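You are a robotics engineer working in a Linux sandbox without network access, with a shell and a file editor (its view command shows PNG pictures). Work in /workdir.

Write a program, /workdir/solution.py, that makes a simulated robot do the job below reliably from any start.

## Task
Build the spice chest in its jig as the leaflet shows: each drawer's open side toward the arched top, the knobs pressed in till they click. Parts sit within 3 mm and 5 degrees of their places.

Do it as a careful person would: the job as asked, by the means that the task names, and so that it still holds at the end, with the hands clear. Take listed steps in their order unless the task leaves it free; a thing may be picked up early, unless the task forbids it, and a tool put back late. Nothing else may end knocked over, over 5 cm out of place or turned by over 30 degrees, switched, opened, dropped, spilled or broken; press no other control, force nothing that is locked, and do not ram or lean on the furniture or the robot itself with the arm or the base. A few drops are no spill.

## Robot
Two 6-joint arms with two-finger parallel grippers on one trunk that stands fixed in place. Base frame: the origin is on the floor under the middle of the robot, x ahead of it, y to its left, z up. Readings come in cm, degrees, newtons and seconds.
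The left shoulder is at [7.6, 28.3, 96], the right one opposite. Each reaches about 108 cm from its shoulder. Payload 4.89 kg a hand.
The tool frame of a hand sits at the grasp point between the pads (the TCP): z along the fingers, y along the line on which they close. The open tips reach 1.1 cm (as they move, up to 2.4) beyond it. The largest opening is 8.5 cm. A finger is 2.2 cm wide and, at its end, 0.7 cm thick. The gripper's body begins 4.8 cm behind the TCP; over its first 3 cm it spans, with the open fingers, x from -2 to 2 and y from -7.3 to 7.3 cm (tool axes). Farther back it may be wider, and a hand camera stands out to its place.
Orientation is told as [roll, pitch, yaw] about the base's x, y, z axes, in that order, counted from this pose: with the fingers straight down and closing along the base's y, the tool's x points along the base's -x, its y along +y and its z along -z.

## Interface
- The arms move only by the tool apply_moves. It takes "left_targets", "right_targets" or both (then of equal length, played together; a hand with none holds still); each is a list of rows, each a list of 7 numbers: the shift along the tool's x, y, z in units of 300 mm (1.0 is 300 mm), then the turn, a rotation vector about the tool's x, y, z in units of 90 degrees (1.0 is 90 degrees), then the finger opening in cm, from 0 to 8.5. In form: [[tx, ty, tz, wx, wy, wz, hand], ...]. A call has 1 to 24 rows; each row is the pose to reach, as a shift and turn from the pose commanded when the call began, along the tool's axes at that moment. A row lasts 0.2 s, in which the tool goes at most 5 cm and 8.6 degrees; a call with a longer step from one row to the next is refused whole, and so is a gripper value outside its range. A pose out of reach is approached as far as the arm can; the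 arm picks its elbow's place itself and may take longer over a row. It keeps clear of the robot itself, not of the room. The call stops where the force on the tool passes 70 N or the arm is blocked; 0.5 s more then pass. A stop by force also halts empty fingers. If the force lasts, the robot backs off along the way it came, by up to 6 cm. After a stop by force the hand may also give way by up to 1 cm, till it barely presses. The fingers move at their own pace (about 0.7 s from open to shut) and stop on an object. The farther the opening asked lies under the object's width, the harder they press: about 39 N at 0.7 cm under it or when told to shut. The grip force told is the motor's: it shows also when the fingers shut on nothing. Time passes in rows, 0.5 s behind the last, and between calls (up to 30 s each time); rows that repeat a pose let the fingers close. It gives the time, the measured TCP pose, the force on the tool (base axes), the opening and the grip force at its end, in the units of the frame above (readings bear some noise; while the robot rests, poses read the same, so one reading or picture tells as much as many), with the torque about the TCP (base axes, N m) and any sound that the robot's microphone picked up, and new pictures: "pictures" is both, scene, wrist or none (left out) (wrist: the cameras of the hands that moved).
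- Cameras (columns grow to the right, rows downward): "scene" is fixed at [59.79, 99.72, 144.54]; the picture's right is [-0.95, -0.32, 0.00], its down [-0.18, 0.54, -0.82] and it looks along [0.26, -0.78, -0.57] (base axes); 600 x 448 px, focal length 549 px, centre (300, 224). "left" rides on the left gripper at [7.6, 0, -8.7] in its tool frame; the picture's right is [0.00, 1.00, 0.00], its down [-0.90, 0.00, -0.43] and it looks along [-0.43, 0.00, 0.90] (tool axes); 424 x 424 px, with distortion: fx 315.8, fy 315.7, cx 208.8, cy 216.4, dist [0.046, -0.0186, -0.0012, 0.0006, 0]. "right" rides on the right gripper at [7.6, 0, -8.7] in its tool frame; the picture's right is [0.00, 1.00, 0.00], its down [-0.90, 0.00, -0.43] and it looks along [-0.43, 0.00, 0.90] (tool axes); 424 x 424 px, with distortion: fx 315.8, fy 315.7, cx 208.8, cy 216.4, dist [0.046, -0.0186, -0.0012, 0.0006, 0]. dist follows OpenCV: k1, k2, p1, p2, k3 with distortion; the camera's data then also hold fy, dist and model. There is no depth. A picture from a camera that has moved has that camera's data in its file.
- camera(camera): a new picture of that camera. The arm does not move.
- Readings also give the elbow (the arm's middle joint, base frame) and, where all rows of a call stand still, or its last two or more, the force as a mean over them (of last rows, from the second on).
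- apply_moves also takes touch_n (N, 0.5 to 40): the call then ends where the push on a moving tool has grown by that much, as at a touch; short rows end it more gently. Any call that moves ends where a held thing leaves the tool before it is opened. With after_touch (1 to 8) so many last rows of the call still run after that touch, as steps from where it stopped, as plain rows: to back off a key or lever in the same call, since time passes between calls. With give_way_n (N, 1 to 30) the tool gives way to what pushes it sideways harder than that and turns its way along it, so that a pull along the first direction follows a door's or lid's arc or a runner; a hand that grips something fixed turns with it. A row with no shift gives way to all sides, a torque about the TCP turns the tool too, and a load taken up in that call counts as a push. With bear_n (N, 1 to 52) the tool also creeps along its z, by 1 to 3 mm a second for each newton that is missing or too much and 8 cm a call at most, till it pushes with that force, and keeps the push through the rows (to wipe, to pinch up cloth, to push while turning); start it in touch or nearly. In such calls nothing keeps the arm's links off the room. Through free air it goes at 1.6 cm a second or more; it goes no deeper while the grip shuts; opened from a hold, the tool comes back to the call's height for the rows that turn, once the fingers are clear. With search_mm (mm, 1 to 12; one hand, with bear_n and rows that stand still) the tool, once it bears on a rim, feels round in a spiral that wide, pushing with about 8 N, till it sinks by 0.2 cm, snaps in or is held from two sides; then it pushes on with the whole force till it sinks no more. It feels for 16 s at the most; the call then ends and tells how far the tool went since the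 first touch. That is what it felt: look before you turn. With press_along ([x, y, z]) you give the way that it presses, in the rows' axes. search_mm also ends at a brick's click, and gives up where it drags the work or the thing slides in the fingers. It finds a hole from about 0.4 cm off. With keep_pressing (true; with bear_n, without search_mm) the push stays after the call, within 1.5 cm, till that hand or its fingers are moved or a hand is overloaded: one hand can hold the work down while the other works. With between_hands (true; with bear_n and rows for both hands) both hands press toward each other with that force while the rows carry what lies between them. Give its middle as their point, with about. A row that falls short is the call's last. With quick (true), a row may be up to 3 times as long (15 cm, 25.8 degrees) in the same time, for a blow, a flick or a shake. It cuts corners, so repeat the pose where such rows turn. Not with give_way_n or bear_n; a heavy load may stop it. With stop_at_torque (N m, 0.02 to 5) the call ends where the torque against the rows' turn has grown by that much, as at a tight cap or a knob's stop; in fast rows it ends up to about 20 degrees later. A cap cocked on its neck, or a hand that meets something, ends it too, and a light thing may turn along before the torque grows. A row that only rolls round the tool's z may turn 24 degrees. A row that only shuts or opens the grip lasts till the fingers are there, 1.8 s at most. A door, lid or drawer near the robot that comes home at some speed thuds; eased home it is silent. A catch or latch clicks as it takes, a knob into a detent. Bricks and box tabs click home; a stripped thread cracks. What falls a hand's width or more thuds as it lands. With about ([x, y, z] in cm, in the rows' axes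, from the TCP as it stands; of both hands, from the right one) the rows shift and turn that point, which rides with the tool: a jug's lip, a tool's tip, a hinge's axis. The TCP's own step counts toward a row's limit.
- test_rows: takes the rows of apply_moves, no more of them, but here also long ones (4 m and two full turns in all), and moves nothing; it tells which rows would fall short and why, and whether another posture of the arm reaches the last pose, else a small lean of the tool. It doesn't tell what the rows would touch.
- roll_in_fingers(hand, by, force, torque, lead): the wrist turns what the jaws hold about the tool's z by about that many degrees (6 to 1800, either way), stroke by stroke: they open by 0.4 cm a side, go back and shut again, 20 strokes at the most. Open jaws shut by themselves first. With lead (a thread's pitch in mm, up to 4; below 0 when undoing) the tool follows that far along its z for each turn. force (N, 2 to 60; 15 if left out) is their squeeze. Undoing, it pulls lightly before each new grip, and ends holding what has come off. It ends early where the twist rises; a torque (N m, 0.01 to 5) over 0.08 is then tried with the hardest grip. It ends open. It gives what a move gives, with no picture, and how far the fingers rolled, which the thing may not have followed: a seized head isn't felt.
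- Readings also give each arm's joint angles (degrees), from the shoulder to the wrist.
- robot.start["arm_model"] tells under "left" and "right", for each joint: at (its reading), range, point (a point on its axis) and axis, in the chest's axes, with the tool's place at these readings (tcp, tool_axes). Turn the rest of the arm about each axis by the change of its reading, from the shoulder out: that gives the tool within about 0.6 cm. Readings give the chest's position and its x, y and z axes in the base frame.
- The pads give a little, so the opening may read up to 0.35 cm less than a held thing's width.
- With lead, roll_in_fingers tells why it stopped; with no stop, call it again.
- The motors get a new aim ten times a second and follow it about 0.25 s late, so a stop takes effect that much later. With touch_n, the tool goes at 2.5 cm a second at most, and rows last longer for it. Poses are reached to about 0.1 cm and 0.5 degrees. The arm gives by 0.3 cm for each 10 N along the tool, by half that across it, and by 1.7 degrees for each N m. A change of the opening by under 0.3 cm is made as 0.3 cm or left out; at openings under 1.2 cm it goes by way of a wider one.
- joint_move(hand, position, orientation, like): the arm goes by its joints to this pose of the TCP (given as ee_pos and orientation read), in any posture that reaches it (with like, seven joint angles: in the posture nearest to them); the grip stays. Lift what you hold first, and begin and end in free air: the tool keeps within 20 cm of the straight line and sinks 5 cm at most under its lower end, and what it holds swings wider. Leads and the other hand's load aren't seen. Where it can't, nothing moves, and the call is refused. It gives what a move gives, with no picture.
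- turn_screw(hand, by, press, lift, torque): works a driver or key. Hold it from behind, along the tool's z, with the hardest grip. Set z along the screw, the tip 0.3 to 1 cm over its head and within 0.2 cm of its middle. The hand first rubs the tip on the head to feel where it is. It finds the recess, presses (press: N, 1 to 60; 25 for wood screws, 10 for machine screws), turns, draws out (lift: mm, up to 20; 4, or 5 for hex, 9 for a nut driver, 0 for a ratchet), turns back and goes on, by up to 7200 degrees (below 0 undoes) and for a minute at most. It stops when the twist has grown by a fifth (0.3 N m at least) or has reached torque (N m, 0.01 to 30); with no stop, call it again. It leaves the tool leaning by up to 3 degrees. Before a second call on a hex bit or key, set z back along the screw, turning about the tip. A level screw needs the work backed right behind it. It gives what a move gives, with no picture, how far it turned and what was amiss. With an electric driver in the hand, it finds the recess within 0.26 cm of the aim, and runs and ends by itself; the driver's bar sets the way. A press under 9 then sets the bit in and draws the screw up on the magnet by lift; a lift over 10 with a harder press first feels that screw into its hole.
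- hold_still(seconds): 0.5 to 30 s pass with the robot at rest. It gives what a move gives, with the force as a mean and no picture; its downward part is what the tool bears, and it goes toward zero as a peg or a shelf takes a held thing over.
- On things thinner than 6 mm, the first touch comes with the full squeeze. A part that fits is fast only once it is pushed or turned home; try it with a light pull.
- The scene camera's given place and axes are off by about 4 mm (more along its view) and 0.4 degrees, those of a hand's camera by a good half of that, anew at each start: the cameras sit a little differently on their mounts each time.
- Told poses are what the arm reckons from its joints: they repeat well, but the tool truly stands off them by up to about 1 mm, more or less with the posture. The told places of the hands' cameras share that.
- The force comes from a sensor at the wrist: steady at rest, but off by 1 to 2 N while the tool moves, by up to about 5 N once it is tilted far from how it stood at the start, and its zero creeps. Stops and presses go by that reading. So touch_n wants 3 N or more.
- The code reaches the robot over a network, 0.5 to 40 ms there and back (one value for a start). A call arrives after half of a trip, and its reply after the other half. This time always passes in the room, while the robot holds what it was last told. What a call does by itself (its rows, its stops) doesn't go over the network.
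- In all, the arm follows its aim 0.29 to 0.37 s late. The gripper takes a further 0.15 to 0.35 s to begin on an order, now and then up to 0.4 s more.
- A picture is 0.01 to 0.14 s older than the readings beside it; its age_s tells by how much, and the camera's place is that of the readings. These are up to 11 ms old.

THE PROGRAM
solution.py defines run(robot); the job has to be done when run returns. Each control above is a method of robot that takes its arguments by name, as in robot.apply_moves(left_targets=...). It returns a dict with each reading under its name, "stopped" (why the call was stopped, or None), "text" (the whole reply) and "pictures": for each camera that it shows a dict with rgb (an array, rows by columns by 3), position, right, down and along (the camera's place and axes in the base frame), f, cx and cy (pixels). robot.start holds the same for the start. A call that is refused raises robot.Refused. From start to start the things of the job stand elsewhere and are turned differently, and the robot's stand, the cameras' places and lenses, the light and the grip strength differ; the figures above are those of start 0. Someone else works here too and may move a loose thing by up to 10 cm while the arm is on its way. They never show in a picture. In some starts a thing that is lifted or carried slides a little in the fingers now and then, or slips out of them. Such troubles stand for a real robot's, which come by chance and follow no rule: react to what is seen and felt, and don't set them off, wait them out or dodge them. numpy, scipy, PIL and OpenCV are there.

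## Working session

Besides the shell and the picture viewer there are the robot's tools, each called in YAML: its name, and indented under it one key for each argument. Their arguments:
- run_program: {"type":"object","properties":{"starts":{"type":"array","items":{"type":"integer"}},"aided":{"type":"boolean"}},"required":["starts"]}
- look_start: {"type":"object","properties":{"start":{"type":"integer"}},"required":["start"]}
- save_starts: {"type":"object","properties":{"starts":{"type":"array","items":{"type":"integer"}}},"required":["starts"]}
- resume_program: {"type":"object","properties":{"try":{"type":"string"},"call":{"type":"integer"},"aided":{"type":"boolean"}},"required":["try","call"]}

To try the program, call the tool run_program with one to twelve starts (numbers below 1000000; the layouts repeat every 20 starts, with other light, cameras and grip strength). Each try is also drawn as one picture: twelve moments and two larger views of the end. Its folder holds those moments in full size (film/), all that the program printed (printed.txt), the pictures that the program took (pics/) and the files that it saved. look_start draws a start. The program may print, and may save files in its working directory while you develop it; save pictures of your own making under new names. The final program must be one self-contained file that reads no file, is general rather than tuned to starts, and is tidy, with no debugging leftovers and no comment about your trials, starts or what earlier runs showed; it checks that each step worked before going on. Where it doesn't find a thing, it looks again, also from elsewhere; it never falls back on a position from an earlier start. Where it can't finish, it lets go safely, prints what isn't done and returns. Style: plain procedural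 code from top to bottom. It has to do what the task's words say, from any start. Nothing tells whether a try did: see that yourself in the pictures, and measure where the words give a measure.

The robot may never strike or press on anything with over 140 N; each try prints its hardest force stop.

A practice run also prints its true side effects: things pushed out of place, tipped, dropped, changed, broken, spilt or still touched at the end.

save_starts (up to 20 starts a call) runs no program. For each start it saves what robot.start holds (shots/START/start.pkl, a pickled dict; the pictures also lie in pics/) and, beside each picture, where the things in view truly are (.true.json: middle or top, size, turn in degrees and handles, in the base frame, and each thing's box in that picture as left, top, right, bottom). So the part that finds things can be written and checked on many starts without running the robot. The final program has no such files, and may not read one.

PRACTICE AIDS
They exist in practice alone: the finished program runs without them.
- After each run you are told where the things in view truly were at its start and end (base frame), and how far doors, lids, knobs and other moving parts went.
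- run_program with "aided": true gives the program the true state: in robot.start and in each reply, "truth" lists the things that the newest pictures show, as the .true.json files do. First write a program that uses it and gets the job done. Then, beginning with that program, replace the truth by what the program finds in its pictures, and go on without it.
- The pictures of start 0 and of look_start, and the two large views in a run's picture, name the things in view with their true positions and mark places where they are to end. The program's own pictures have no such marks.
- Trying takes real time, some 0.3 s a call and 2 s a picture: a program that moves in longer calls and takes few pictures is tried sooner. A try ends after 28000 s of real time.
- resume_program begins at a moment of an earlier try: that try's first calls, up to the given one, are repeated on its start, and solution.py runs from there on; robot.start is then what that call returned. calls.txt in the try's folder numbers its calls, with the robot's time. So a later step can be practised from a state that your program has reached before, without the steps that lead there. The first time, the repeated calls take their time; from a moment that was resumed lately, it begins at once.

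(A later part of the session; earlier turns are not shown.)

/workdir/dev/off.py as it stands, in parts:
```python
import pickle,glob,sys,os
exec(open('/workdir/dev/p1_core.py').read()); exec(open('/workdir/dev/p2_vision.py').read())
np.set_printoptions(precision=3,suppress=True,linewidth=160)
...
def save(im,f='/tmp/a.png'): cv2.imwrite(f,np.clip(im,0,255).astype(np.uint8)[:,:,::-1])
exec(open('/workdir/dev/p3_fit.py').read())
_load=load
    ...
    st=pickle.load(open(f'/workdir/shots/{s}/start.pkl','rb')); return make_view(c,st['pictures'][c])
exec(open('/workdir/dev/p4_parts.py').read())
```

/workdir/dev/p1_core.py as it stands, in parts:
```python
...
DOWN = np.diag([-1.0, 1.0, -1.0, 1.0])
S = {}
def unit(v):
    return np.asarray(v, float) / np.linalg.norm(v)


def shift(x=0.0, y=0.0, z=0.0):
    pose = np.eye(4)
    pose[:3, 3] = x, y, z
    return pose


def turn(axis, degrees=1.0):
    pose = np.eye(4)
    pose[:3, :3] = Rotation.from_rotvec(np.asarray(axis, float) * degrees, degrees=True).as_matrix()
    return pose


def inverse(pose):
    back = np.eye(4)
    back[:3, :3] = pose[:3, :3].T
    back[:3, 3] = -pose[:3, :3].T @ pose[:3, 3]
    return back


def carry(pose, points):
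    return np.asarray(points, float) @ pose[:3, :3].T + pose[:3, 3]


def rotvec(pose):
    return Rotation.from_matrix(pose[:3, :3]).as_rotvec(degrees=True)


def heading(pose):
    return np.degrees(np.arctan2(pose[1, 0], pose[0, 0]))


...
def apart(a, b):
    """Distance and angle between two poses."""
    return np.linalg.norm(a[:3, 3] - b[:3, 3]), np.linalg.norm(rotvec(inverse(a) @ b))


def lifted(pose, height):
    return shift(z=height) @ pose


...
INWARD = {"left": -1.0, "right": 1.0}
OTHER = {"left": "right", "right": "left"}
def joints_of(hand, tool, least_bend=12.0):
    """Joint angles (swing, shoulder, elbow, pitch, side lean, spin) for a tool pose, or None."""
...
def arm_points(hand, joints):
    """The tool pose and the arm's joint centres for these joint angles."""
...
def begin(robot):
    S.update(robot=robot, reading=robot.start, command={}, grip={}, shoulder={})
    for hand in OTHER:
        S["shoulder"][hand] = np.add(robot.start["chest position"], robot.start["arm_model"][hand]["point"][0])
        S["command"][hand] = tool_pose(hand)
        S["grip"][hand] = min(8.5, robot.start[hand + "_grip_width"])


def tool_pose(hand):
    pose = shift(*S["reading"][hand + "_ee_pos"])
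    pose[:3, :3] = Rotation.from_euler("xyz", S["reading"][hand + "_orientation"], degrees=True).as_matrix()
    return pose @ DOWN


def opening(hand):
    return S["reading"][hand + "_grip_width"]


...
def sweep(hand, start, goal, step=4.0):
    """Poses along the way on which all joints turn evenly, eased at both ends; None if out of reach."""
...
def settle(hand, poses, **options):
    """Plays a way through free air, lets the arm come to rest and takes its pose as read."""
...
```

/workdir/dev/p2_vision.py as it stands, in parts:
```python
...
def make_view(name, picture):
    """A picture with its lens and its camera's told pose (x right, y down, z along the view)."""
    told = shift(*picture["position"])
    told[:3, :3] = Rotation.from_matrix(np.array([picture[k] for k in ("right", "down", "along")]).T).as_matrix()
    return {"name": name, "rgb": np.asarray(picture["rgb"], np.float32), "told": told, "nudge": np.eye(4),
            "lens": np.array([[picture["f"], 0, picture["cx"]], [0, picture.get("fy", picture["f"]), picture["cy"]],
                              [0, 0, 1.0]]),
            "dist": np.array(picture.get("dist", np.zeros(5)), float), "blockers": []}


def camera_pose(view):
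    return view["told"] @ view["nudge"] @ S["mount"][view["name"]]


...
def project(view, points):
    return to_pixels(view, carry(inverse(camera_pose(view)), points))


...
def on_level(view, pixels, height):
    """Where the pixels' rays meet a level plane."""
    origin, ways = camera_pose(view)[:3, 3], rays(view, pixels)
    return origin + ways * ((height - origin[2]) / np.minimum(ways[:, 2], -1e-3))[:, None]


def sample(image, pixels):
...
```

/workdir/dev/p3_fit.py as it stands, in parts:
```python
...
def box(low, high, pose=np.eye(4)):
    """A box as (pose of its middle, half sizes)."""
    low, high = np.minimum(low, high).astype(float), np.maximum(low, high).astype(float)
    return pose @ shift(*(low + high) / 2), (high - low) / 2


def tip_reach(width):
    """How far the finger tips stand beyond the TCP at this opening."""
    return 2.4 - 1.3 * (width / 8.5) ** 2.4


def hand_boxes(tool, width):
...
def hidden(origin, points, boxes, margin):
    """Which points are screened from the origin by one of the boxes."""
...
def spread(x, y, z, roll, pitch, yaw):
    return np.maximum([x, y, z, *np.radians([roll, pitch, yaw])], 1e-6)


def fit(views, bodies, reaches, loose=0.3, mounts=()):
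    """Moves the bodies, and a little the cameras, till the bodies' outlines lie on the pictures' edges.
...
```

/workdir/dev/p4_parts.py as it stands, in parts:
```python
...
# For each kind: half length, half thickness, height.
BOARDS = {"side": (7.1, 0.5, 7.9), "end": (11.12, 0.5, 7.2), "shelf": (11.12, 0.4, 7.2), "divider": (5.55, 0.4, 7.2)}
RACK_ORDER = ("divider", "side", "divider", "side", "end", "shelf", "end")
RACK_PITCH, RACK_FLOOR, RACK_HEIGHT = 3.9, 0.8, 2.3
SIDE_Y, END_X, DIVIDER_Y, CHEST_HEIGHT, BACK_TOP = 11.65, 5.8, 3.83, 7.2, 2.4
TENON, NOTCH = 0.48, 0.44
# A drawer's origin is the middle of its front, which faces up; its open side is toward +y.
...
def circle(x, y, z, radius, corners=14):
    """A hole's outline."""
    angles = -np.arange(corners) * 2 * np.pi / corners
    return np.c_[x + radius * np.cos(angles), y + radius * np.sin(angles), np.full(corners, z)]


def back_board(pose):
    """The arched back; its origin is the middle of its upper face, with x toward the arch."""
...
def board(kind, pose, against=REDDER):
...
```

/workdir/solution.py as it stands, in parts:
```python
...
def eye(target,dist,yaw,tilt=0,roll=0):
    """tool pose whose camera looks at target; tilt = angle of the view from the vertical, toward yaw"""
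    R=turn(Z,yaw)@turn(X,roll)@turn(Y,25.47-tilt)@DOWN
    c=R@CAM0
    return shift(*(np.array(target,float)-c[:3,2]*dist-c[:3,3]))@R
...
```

View /tmp/a.png

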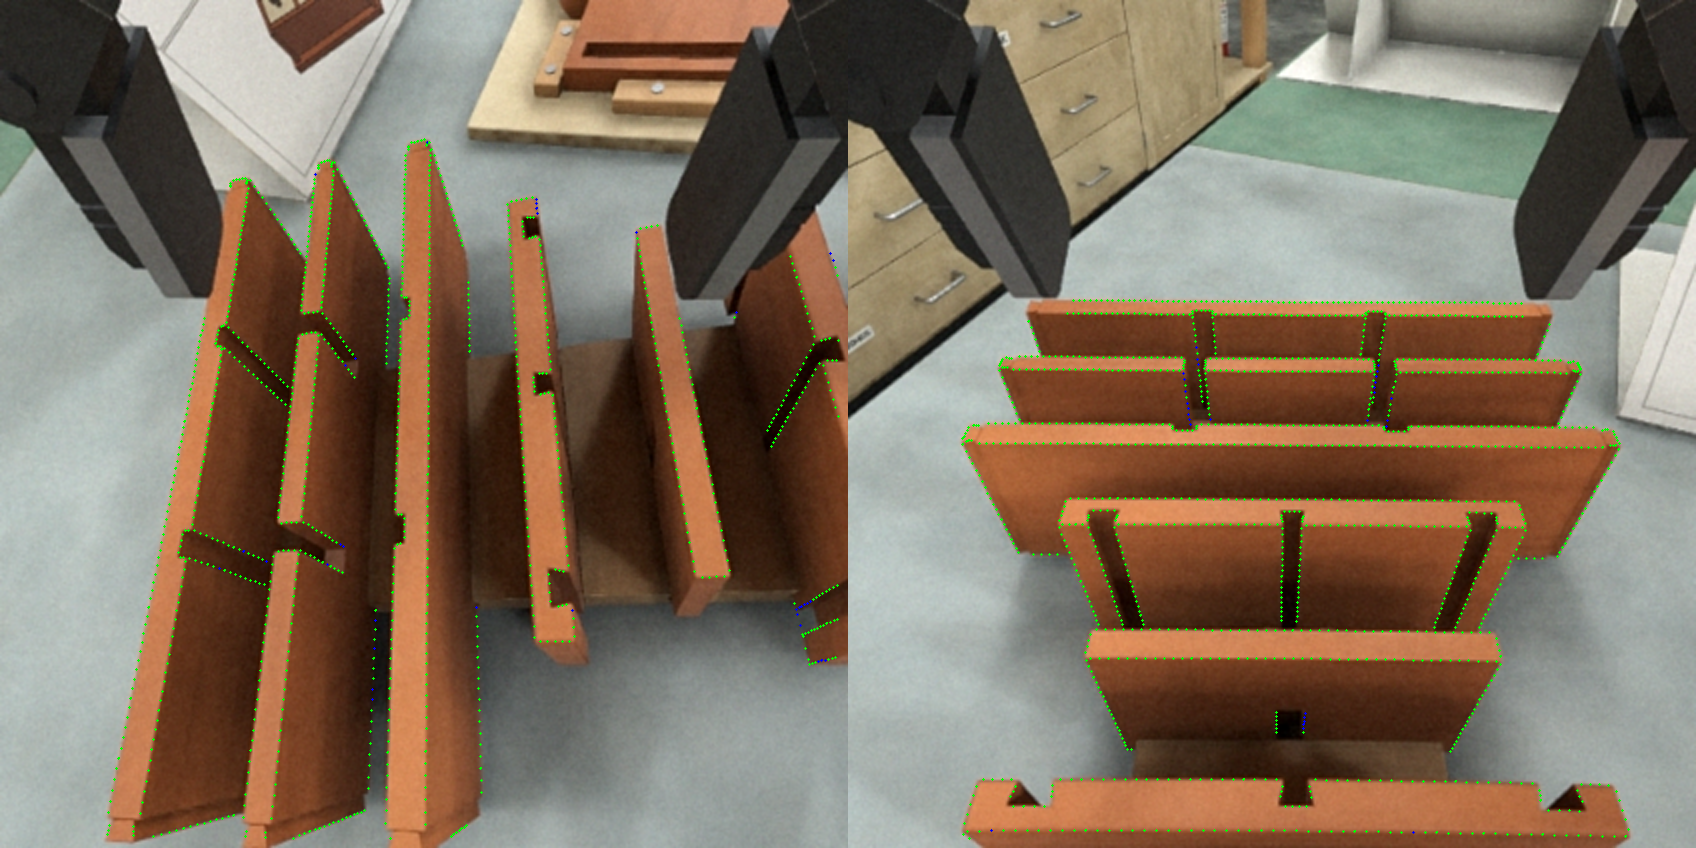

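```bash
cd /workdir/dev && python3 - <<'E'
s=open('p4_parts.py').read()
s=s.replace('"side": (7.1, 0.5, 7.9)','"side": (7.075, 0.485, 7.9)').replace('11.65, 5.8, 3.83,','11.65, 5.8, 3.85,').replace('0.48, 0.44','0.48, 0.435')
open('p4_parts.py','w').write(s)
s=open('p2_vision.py').read()
s=s.replace('''"lens": np.array([[picture["f"], 0, picture["cx"]], [0, picture.get("fy", picture["f"]), picture["cy"]],
                              [0, 0, 1.0]]),''','''"lens": np.array([[picture["f"], 0, picture["cx"] - 0.5],
                              [0, picture.get("fy", picture["f"]), picture["cy"] - 0.5], [0, 0, 1.0]]),''')
open('p2_vision.py','w').write(s)
s=open('p3_fit.py').read()
s=s.replace("return 2.4 - 1.3 * (width / 8.5) ** 2.4","return np.sqrt(5.715 ** 2 - (width / 2 - 0.6) ** 2) - 3.3")
open('p3_fit.py','w').write(s)
s=open('p1_core.py').read()
s=s.replace('''S = {}
''','''S = {}


class Trouble(Exception):
    """A step that cannot be carried out as things stand."""
''')
s=s.replace('''S.update(robot=robot, reading=robot.start, command={}, grip={}, shoulder={})''','''S.update(robot=robot, reading=robot.start, command={}, grip={}, shoulder={}, fixtures={}, things=[], placed={},
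             held={hand: None for hand in OTHER}, mount={name: np.eye(4) for name in (*OTHER, "scene")})''')
open('p1_core.py','w').write(s)
E
cat > p5_plan.py <<'E'
# ---------------------------------------------------------------- keeping clear

def hand_balls(width):
    """Balls (x, y, z, radius) that wrap the gripper, in its own axes."""
    tip, pad = tip_reach(width), width / 2
    finger = [(x, pad + 0.35, tip - 0.35, 0.35) for x in (-0.7, 0, 0.7)]
    finger += [(x, pad + 0.65, tip - back, 0.65) for x in (-0.5, 0.5) for back in (1.2, 2.0, 2.8, 3.6)]
    finger += [(x, pad + 1.6, tip - 5.2, 1.5) for x in (-0.6, 0.6)]
    finger += [(0, (pad + 2.3) * (1 - part) + 6.0 * part, (tip - 5.2) * (1 - part) - 8.0 * part, 1.7) for part in (0.3, 0.65, 1)]
    balls = finger + [(x, -y, z, r) for x, y, z, r in finger] + [(0, y, -7.0, 2.4) for y in (-2.5, 0, 2.5)]
    balls += [(x, y, -11.4, 2.0) for x, y, _ in circle(0, 0, 0, 2.3, 6)]
    balls += [(8.2, 0, -10.0, 2.4), (5.5, 0, -11.5, 1.3), (-4.4, 0, -9.6, 2.3), (-4.4, 0, -11.5, 2.3)]
    return np.array(balls + [(0, 0, z, 4.6) for z in (-14.5, -18.0, -21.0, -24.2, -27.0)])


def arm_balls(hand, tool, width, least_bend=0.0):
    joints = joints_of(hand, tool, least_bend)
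    if joints is None:
        return None
    knee, end, first, wrist = arm_points(hand, joints)[1]
    links = [knee + (end - knee) * part for part in np.linspace(0, 1, 9)]
    links += [end + (first - end) * part for part in (-0.15, 0.35, 0.7)]
    links += [first + (wrist - first) * part for part in (-0.3, 0.1, 0.5)]
    balls = hand_balls(width)
    return np.vstack([np.c_[carry(tool, balls[:, :3]), balls[:, 3]], np.c_[links, np.full(len(links), 5.2)]])


def hull_of(thing):
    return thing["pose"] @ thing["hull"][0], thing["hull"][1]


def obstacles(hand, skip=()):
    """What this arm has to keep clear of: boxes, and the balls of the other arm."""
    skip = [*skip, S["held"][hand]]
    boxes = [b for name, b in S["fixtures"].items() if not any(name == s for s in skip if isinstance(s, str))]
    boxes += [hull_of(thing) for thing in S["things"] if not any(thing is s for s in skip)]
    other = arm_balls(OTHER[hand], S["command"][OTHER[hand]], S["grip"][OTHER[hand]])
    return np.array([inverse(pose) for pose, _ in boxes]), np.array([half for _, half in boxes]), other


def box_gaps(points, backs, halves):
    """The distance of each point from the nearest box, negative inside it."""
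    over = np.abs(points @ backs[:, :3, :3].transpose(0, 2, 1) + backs[:, None, :3, 3]) - halves[:, None]
    return (np.linalg.norm(np.maximum(over, 0), axis=2) + np.minimum(over.max(2), 0)).min(0)


def clearance(hand, tool, width, room, load=None, least_bend=0.0, ignore_other=False):
    """The arm's least distance from anything in this pose; far below zero where it is out of reach."""
    balls = arm_balls(hand, tool, width, least_bend)
    if balls is None:
        return -99.0
    if load is not None:
        balls = np.vstack([balls, np.c_[carry(tool, load), np.zeros(len(load))]])
    backs, halves, other = room
    least = (box_gaps(balls[:, :3], backs, halves) - balls[:, 3]).min()
    if other is not None and not ignore_other:
        gaps = np.linalg.norm(balls[:, None, :3] - other[:, :3], axis=2) - balls[:, 3:] - other[:, 3]
        least = min(least, gaps.min() - 2.5)
    return least


def load_points(hand):
    """Points over what the hand holds, in the tool's axes."""
    part = S["held"][hand]
    if part is None:
        return None
    middle, half = part["hull"]
    grid = itertools.product(*[np.linspace(-h, h, max(2, int(h * 1.2) + 1)) for h in half])
    return carry(inverse(part["grasp"]) @ middle, list(grid))


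def drawn_back(hand, pose, height):
    """The pose raised by that much, and brought in toward the shoulder as far as the reach demands."""
    inward = unit((S["shoulder"][hand] - pose[:3, 3]) * (1, 1, 0))
    for back in np.arange(0, 12.0, 0.5):
        raised = shift(*(inward * back + height * Z)) @ pose
        if joints_of(hand, raised, 14.0) is not None:
            return raised
    return pose


def way_to(hand, goal):
    start, room, load, width = S["command"][hand], obstacles(hand), load_points(hand), S["grip"][hand]
    need = min(0.5, *(clearance(hand, pose, width, room, load) - 0.05 for pose in (start, goal)))
    if clearance(hand, goal, width, room, load) < -0.3:
        return None
    top = max(start[2, 3], goal[2, 3])
    routes = [[]]
    for height in (0, 3, 7, 12, 18, 25):
        ups = [drawn_back(hand, pose, top + height - pose[2, 3]) for pose in (start, goal)]
        routes += [ups[:1], ups[1:], ups]
    routes += [[drawn_back(hand, start, height), rest_pose(hand, 62.0, 35.0), drawn_back(hand, goal, height)] for height in (6, 14)]
    for route in routes:
        stops = [start] + [pose for pose in route if min(apart(pose, start)[0], apart(pose, goal)[0]) > 0.5] + [goal]
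        legs = [sweep(hand, a, b) for a, b in zip(stops, stops[1:])]
        if all(leg is not None for leg in legs):
            poses = sum(legs, [])
            if all(clearance(hand, pose, width, room, load) >= need for pose in poses):
                return poses
    return None


def rest_pose(hand, x=52.0, y=50.0):
    return shift(x, -INWARD[hand] * y, 104.0) @ DOWN


def travel(hand, goal):
    """Brings the hand to the pose through free air; the other arm gives way if it has to."""
    way = way_to(hand, goal)
    if way is None and S["held"][OTHER[hand]] is None:
        retreat = way_to(OTHER[hand], rest_pose(OTHER[hand]))
        if retreat is not None:
            settle(OTHER[hand], retreat)
            way = way_to(hand, goal)
    if way is None:
        raise Trouble(f"the {hand} arm has no free way")
    stopped = settle(hand, way)
    if stopped or apart(tool_pose(hand), goal)[0] > 1.0:
        raise Trouble(f"the {hand} arm stopped on its way: {stopped}")


# ---------------------------------------------------------------- looking

LENS = shift(7.55, 0.0, -8.73) @ turn(Y, -25.47) @ turn(Z, 90.0)


def look(name):
    picture = S["robot"].camera(camera=name)["pictures"][name]
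    view = make_view(name, picture)
    for hand in OTHER:
        view["blockers"] += hand_boxes(tool_pose(hand), opening(hand))
    keep(view, picture)  #DBG
    return view


def eye_pose(target, distance, yaw, tilt, roll=0.0):
    """The tool pose whose camera looks at the target, leaning from straight down by tilt toward yaw."""
    stance = turn(Z, yaw) @ turn(X, roll) @ turn(Y, 25.47 - tilt) @ DOWN
    camera = stance @ LENS
    return shift(*(np.asarray(target) - camera[:3, 2] * distance - camera[:3, 3])) @ stance


def look_at(hand, target, distance, yaws, tilts, rolls=(0,), ignore_other=True):
    """A picture of the target from the first of these viewpoints that the arm can take, or None."""
    room = obstacles(hand)
    for further, roll, tilt, yaw in itertools.product((0, 4, 9), rolls, tilts, yaws):
        tool = eye_pose(target, distance + further, yaw, tilt, roll)
        if clearance(hand, tool, S["grip"][hand], room, None, 20.0, ignore_other) > 1.0:
            try:
                travel(hand, tool)
            except Trouble:
                continue
            return look(hand)
    return None


def bearing(hand, point):
    """The direction from the shoulder to a point."""
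    way = np.asarray(point)[:2] - S["shoulder"][hand][:2]
    return np.degrees(np.arctan2(way[1], way[0]))


E
cat > p6_survey.py <<'E'
# ---------------------------------------------------------------- finding the jig, the rack and the leaflet

BENCH = 74.0
MAP_STEP, MAP_X, MAP_Y = 0.25, (54.0, 122.0), (-72.0, 76.0)


def map_points(height):
    xs, ys = np.arange(*MAP_X, MAP_STEP), np.arange(*MAP_Y, MAP_STEP)
    return np.stack([*np.meshgrid(xs, ys, indexing="ij"), np.full((len(xs), len(ys)), height)], -1)


def visible(view, points):
    pixels = project(view, points)
    camera = camera_pose(view)
    inside = np.all((pixels > 2) & (pixels < np.array(view["rgb"].shape[1::-1]) - 3), -1)
    inside &= (points - camera[:3, 3]) @ camera[:3, 2] > 2.0
    inside[inside] = ~hidden(camera[:3, 3], points[inside], view["blockers"], 0.15)
    return inside, pixels


def tints(view):
    """The picture's colours as multiples of the bench top's colour."""
    if "tints" not in view:
        rgb = cv2.GaussianBlur(view["rgb"], (0, 0), 0.7) + 4.0
        coarse = rgb[::4, ::4].reshape(-1, 3)
        rows, columns = np.mgrid[0:rgb.shape[0]:4, 0:rgb.shape[1]:4]
        spots = on_level(view, np.c_[columns.ravel(), rows.ravel()], BENCH)
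        plain = (spots[:, 0] > 60) & (spots[:, 0] < 118) & (coarse[:, 1] > 75)
        plain &= (coarse[:, 0] < coarse[:, 1] * 1.02) & (coarse[:, 0] < coarse[:, 2] * 1.1)
        if plain.sum() > 600:
            S["bench colour", view["name"]] = np.median(coarse[plain], 0)
        view["tints"] = rgb / S.get(("bench colour", view["name"]), np.array([150.0, 160.0, 160.0]))
    return view["tints"]


def is_wood(view):
    tint = tints(view)
    return (tint[..., 0] > 1.55 * tint[..., 1]) & (tint[..., 0] > 0.95)


def level_map(views, masks, height):
    """How much the pictures agree that a level plane shows a colour: from -1 to 1, and 0 where unseen."""
    points = map_points(height)
    total, count = np.zeros(points.shape[:2], np.float32), np.zeros(points.shape[:2], np.float32)
    for view, mask in zip(views, masks):
        seen, pixels = visible(view, points)
        total += seen * (2 * sample(mask.astype(np.float32), pixels) - 1).astype(np.float32)
        count += seen
    return total / np.maximum(count, 1)


def best_match(level, pattern, reach, yaws):
    """The place and turn at which a pattern (a function of x and y) agrees best with a level map."""
    steps = np.arange(-reach, reach + 0.01, MAP_STEP)
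    grid = np.stack(np.meshgrid(steps, steps, indexing="ij"), -1)
    best = (-1.0, None)
    for yaw in yaws:
        local = grid @ turn(Z, yaw)[:2, :2]
        kernel = pattern(local[..., 0], local[..., 1]).astype(np.float32)
        _, score, _, (j, i) = cv2.minMaxLoc(cv2.filter2D(level, -1, kernel / np.abs(kernel).sum(), borderType=cv2.BORDER_CONSTANT))
        if score > best[0]:
            best = score, shift(MAP_X[0] + i * MAP_STEP, MAP_Y[0] + j * MAP_STEP) @ turn(Z, yaw)
    return best


def back_pattern(x, y):
    inside = ((np.abs(x) < 7.9) & (np.abs(y) < 12.95)) | (((x - 7.9) / 4.2) ** 2 + (y / 8.0) ** 2 < 1)
    return np.where(inside, 1.0, -2.0 * ((np.abs(x - 1) < 11.5) & (np.abs(y) < 15.0)))


def rack_pattern(x, y):
    pattern = np.zeros_like(x)
    for slot, kind in enumerate(RACK_ORDER):
        off, beyond = np.abs(x - (slot - 3) * RACK_PITCH), np.abs(y) - BOARDS[kind][0]
        pattern += np.where((off < 0.5) & (beyond < 0), 1.0, -0.4 * ((off < RACK_PITCH / 2) & (beyond < 3)))
    return pattern


def find_jig_and_rack():
    """Looks over the bench from above till both show."""
    views = []
    for y, yaw in ((8, -15), (38, 0), (-12, -30), (55, 10), (22, 30)):
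        view = look_at("left", (85.0, y, 78.0), 46.0, (yaw,), (25, 35, 45))
        views += [view] if view else []
        if len(views) < 2:
            continue
        masks = [is_wood(view) for view in views]
        jig_score, jig = best_match(level_map(views, masks, BENCH + BACK_TOP), back_pattern, 19.0, range(-180, 180, 4))
        level = level_map(views, masks, BENCH + RACK_FLOOR + 7.4)
        level[np.linalg.norm(map_points(0)[..., :2] - jig[:2, 3], axis=2) < 14] = 0
        rack_score, rack = best_match(level, rack_pattern, 20.0, range(-90, 90, 2))
        dbg("survey", jig_score, jig[:2, 3], heading(jig), rack_score, rack[:2, 3], heading(rack))  #DBG
        if jig_score > 0.6 and rack_score > 0.35:
            return views, lifted(jig, BENCH + BACK_TOP), lifted(rack, BENCH)
    raise Trouble("the jig and the rack were not found")


def find_leaflet(views, jig):
    """The leaflet leans back behind the jig; its place is where a white sheet best explains the pictures."""
    across, up = np.meshgrid(np.arange(-24, 24.1, 1.0), np.arange(-2.5, 33, 1.0))
    inside = (np.abs(across) < 21) & (up > 0) & (up < 30)
    sheet = np.c_[up.ravel() * 0.5, across.ravel(), 0.7 + up.ravel() * 0.866]
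    weights = np.where(inside, 1.0, -2.0).ravel()
    whites = [((tints(view).min(2) > 1.05) & (tints(view)[..., 0] < 1.25 * tints(view)[..., 2])).astype(np.float32) for view in views]

    def agreement(pose):
        total = 0.0
        for view, white in zip(views, whites):
            seen, pixels = visible(view, carry(pose, sheet))
            total += (seen * weights * (2 * sample(white, pixels) - 1)).sum()
        return total

    pose = lifted(jig, -BACK_TOP) @ shift(20.0)
    for size in (4.0, 4.0, 2.0, 2.0, 1.0, 1.0, 0.5):
        moves = [shift(*(size * way)) for way in (0 * X, X, -X, Y, -Y)] + [turn(Z, size), turn(Z, -size)]
        pose = max((pose @ move for move in moves), key=agreement)
    dbg("leaflet", (inverse(jig) @ pose)[:3, 3], heading(pose), agreement(pose))  #DBG
    S["fixtures"]["leaflet"] = box((-0.5, -22.0, -1.0), (9.0, 22.0, 31.0), pose @ shift(z=0.7) @ turn(Y, 30.0))


def calibrate(hand, back, views):
    """Learns how a hand's camera truly sits, from the back board seen with the wrist turned several ways."""
    middle = back["pose"][:3, 3]
    toward = bearing(hand, middle)
    for turned, distance in ((-85, 28), (-30, 24), (25, 30), (85, 28)):
        view = look_at(hand, middle, distance, (toward + turned,), (25, 35, 45, 55), (0, 20 * np.sign(-turned), 35 * np.sign(-turned)))
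        views += [view] if view else []
    fit(views, [back], (12, 10, 8, 6, 5, 4, 3, 2, 2, 1.5), mounts=tuple(sorted({view["name"] for view in views})))
    dbg("calibrate", hand, len(views), back["pose"][:3, 3], rotvec(back["pose"]), back["score"], S["mount"][hand][:3, 3], rotvec(S["mount"][hand]))  #DBG
    return back["score"] > 0.8


def stand_boards(views, rack):
    """Fits the boards to the rack's pictures, each with its slots toward the side that fits better."""
    boards = [board(kind, rack @ shift((slot - 3) * RACK_PITCH, 0, RACK_FLOOR + BOARDS[kind][2]) @ turn(Z, 90))
              for slot, kind in enumerate(RACK_ORDER)]
    fit(views, boards, (6, 4, 3, 2))
    for part in boards:
        if part["kind"] in ("side", "end"):
            others = [dict(other, edges=[]) for other in boards if other is not part]
            trials = [board(part["kind"], part["pose"] @ turn(Z, flip)) for flip in (0, 180)]
            for trial in trials:
                fit(views, [trial] + others, (3, 2, 1.5))
            dbg("facing", part["kind"], [(t["score"], t["seen"]) for t in trials])  #DBG
            part.update(max(trials, key=lambda trial: trial["score"]))
    fit(views, boards, (3, 2, 1.5))
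    dbg("boards", np.array([b["score"] for b in boards]))  #DBG
    return boards


def survey():
    S["fixtures"].update(bench=box((59.5, -130, 0), (200, 130, BENCH)), unseen=box((59.5, -130, 0), (200, 130, BENCH + 11)),
                         leaflet=box((104, -130, 0), (200, 130, BENCH + 28)))
    views, jig, rack = find_jig_and_rack()
    back = back_board(jig)
    back["spread"] = spread(1.0, 1.0, 0.1, 0.1, 0.1, 3.0)
    fit(views, [back], (8, 6, 4, 3), loose=3.0)
    S["fixtures"].update(unseen=box((59.5, -130, 0), (200, 130, BENCH + 9)),
                         jig=box((-10.6, -16.0, -BACK_TOP), (12.5, 16.0, -1.5), back["pose"]),
                         back=box((-9.4, -14.4, -BACK_TOP), (12.2, 14.4, 0), back["pose"]))
    front = look_at("left", carry(back["pose"], (24, 0, 8)), 52.0, (0, -20), (48,))
    find_leaflet(views + ([front] if front else []), back["pose"])
    for view in views:
        view["nudge"] = np.eye(4)
    for hand in ("left", "right"):
        if not calibrate(hand, back, views) and not calibrate(hand, back, views):
            raise Trouble("the cameras do not agree on the back board")
    travel("right", rest_pose("right"))
    back["spread"] = spread(0.01, 0.01, 0.01, 0.01, 0.01, 0.03)
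    S["back"] = back
    middle = carry(rack, (0, 0, 8))
    views = [look_at("left", middle, 30.0, (heading(rack) + turned,), (25, 35), (0, -np.sign(turned) * 15)) for turned in (-90, 0)]
    boards = stand_boards([view for view in views if view], rack)
    if min(part["score"] for part in boards) < 0.6:
        raise Trouble("the boards in the rack were not made out")
    S["things"] += boards
    rack[:2, 3] = boards[3]["pose"][:2, 3]
    S["fixtures"]["rack"] = box((-14.2, -5.2, 0), (14.2, 5.2, RACK_HEIGHT), rack)


E
cat > dbg.py <<'E'
import pickle, time
np.set_printoptions(precision=2,suppress=True,linewidth=200)
_n=[0]
def dbg(*a):
    def f(x):
        if isinstance(x,(float,np.floating)): return f'{x:.2f}'
        if isinstance(x,(list,tuple)): return '('+' '.join(map(f,x))+')'
        return str(x)
    print(f"{S['reading']['time']:.0f}s p{_n[0]}",*map(f,a),flush=True)
def keep(view,picture):
    _n[0]+=1
    p=dict(picture); p['hand']=view['name']; p['tools']={k:tool_pose(k) for k in OTHER}; p['open']={k:opening(k) for k in OTHER}
    p['mount']=dict(S['mount']); p['things']=[(t['kind'],t['pose']) for t in S['things']]; p['back']=S['back']['pose'] if 'back' in S else None
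    pickle.dump(p,open(f'v{_n[0]:03d}.pkl','wb')); view['n']=_n[0]
def checkpoint(name):
    pickle.dump({k:v for k,v in S.items() if k not in('robot','reading')},open(f'state_{name}.pkl','wb'))
    dbg('CHECKPOINT',name)
def restore(robot,f):
    S.update(pickle.load(open(f,'rb'))); S['robot']=robot; S['reading']=robot.start
E
cat > ex5.py <<'E'
def run(robot):
    begin(robot)
    t=time.process_time()
    survey()
    dbg('cpu',time.process_time()-t)
    for b in S['things']: dbg(b['kind'],b['pose'][:3,3],heading(b['pose']))
E
cat p1_core.py p2_vision.py p3_fit.py p4_parts.py p5_plan.py p6_survey.py dbg.py ex5.py > ../solution.py
```

```text
(no output)
```

run_program:
  starts: [14,13]

```text
start 14: the program ran to its end; ended at 58 s after 29 calls; force stops 0; side effects: none; picture: runs/006_start14/film.png
truly, at the start (base frame, cm): divider middle [66.3, 30.2, 78.4], turned -82.0 degrees; side board middle [70.2, 30.8, 78.7], turned -82.0 degrees; divider middle [74.0, 31.4, 78.4], turned 98.0 degrees; side board middle [77.9, 31.9, 78.7], turned 98.0 degrees; end board middle [81.7, 32.5, 78.4], turned -82.0 degrees; notched shelf board middle [85.6, 33.1, 78.4], turned -82.0 degrees; end board middle [89.5, 33.6, 78.4], turned 98.0 degrees; spice drawer middle [72.7, -54.0, 77.6], turned -73.0 degrees; spice drawer middle [104.5, -21.7, 77.6], turned 140.0 degrees; spice drawer middle [66.4, -43.1, 77.6], turned 95.0 degrees; spice drawer middle [96.6, -47.6, 77.6], turned -97.0 degrees; spice drawer middle [69.8, -17.5, 77.6], turned 67.0 degrees; spice drawer middle [107.0, -36.6, 77.6], turned -16.0 degrees; turned knob middle [63.1, -30.3, 75.6], turned -2.0 degrees; turned knob middle [76.3, -30.0, 75.0], turned 99.0 degrees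; turned knob middle [98.7, -55.4, 75.0], turned -70.0 degrees
truly, at the end (base frame, cm): divider middle [66.3, 30.2, 78.4], turned -82.0 degrees; side board middle [70.2, 30.8, 78.7], turned -82.0 degrees; divider middle [74.0, 31.4, 78.4], turned 98.0 degrees; side board middle [77.9, 31.9, 78.7], turned 98.0 degrees; end board middle [81.7, 32.5, 78.4], turned -82.0 degrees; notched shelf board middle [85.6, 33.1, 78.4], turned -82.0 degrees; end board middle [89.5, 33.6, 78.4], turned 98.0 degrees; spice drawer middle [72.7, -54.0, 77.6], turned -73.0 degrees; spice drawer middle [104.5, -21.7, 77.6], turned 140.0 degrees; spice drawer middle [66.4, -43.1, 77.6], turned 95.0 degrees; spice drawer middle [96.6, -47.6, 77.6], turned -97.0 degrees; spice drawer middle [69.8, -17.5, 77.6], turned 67.0 degrees; spice drawer middle [107.0, -36.6, 77.6], turned -16.0 degrees; turned knob middle [63.1, -30.3, 75.6], turned -2.0 degrees; turned knob middle [76.3, -30.0, 75.0], turned 99.0 degrees; turned knob middle [98.7, -55.4, 75.0], turned -70.0 degrees
5s p2 survey 0.80 [85.25 -3.75] 0.00 0.77 [78. 32.] 8.00
10s p3 leaflet [15.86  2.   -2.4 ] 3.54 1110.35
25s p7 calibrate left 6 [85.03 -3.86 76.32] [ 0.04 -0.02  0.05] 0.97 [-0.06 -0.1  -0.09] [ 0.08 -0.01 -0.  ]
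45s p11 calibrate right 10 [85.14 -3.98 76.03] [-0.   -0.09  0.06] 0.92 [ 0.02 -0.3  -0.31] [0.12 0.06 0.21]
58s p13 facing side ((0.68 417.00) (0.89 527.00))
58s p13 facing side ((0.92 515.00) (0.76 377.00))
58s p13 facing end ((0.79 530.00) (0.98 474.00))
58s p13 facing end ((0.85 668.00) (0.81 521.00))
58s p13 boards [0.85 0.89 0.87 0.92 0.99 0.88 0.86]
58s p13 cpu 3.41
58s p13 divider [66.38 30.25 81.84] 98.38
58s p13 side [70.23 30.82 82.5 ] -81.50
58s p13 divider [74.09 31.39 81.85] 98.44
58s p13 side [77.95 31.97 82.49] 98.48
58s p13 end [81.8  32.53 81.82] -81.51
58s p13 shelf [85.64 33.11 81.84] 98.45
58s p13 end [89.49 33.69 81.83] 98.46

start 13: the program ran to its end; ended at 58 s after 28 calls; force stops 0; side effects: none; picture: runs/006_start13/film.png
truly, at the start (base frame, cm): divider middle [77.1, 41.4, 78.4], turned -99.0 degrees; side board middle [80.9, 40.8, 78.7], turned -99.0 degrees; divider middle [84.8, 40.2, 78.4], turned 81.0 degrees; side board middle [88.6, 39.6, 78.7], turned 81.0 degrees; end board middle [92.5, 39.0, 78.4], turned -99.0 degrees; notched shelf board middle [96.3, 38.4, 78.4], turned -99.0 degrees; end board middle [100.2, 37.8, 78.4], turned 81.0 degrees; spice drawer middle [91.8, -20.6, 77.6], turned 155.0 degrees; spice drawer middle [95.7, -28.9, 77.6], turned 179.0 degrees; spice drawer middle [87.4, -33.0, 77.6], turned 91.0 degrees; spice drawer middle [104.9, -31.6, 77.6], turned -121.0 degrees; spice drawer middle [73.9, -42.7, 77.6], turned 64.0 degrees; spice drawer middle [88.0, -44.7, 77.6], turned -5.0 degrees; turned knob middle [68.0, 11.2, 75.0], turned -131.0 degrees; turned knob middle [62.7, -11.6, 75.6], turned -107.0 degrees; turned knob middle [99.2, -18.2, 75.0], turned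 56.0 degrees
truly, at the end (base frame, cm): divider middle [77.1, 41.4, 78.4], turned -99.0 degrees; side board middle [80.9, 40.8, 78.7], turned -99.0 degrees; divider middle [84.8, 40.2, 78.4], turned 81.0 degrees; side board middle [88.6, 39.6, 78.7], turned 81.0 degrees; end board middle [92.5, 39.0, 78.4], turned -99.0 degrees; notched shelf board middle [96.3, 38.4, 78.4], turned -99.0 degrees; end board middle [100.2, 37.8, 78.4], turned 81.0 degrees; spice drawer middle [91.8, -20.6, 77.6], turned 155.0 degrees; spice drawer middle [95.7, -28.9, 77.6], turned 179.0 degrees; spice drawer middle [87.4, -33.0, 77.6], turned 91.0 degrees; spice drawer middle [104.9, -31.6, 77.6], turned -121.0 degrees; spice drawer middle [73.9, -42.7, 77.6], turned 64.0 degrees; spice drawer middle [88.0, -44.7, 77.6], turned -5.0 degrees; turned knob middle [68.0, 11.2, 75.0], turned -131.0 degrees; turned knob middle [62.7, -11.6, 75.6], turned -107.0 degrees; turned knob middle [99.2, -18.2, 75.0], turned 56.0 degrees
6s p2 survey 0.89 [84.75  6.  ] 0.00 0.74 [88.5  39.75] -8.00
11s p3 leaflet [22.   4.  -2.4] -2.04 1684.59
25s p7 calibrate left 6 [84.85  6.   76.47] [-0.01 -0.01 -0.05] 0.91 [-0.02  0.02  0.27] [-0.05  0.05 -0.05]
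44s p11 calibrate right 10 [84.89  6.05 76.66] [-0.01 -0.   -0.04] 0.91 [-0.11 -0.06 -0.42] [-0.07 -0.07 -0.25]
58s p13 facing side ((0.67 423.00) (0.87 531.00))
58s p13 facing side ((0.91 515.00) (0.73 377.00))
58s p13 facing end ((0.79 529.00) (0.98 473.00))
58s p13 facing end ((0.81 660.00) (0.81 512.00))
58s p13 boards [0.74 0.87 0.85 0.91 0.98 0.86 0.81]
58s p13 cpu 3.46
58s p13 divider [76.94 41.46 82.19] 80.97
58s p13 side [80.8  40.85 82.91] -98.93
58s p13 divider [84.67 40.25 82.21] 81.01
58s p13 side [88.54 39.64 82.89] 81.08
58s p13 end [92.4  39.04 82.23] -99.00
58s p13 shelf [96.26 38.43 82.22] 80.98
58s p13 end [100.09  37.83  82.24] 81.03
```

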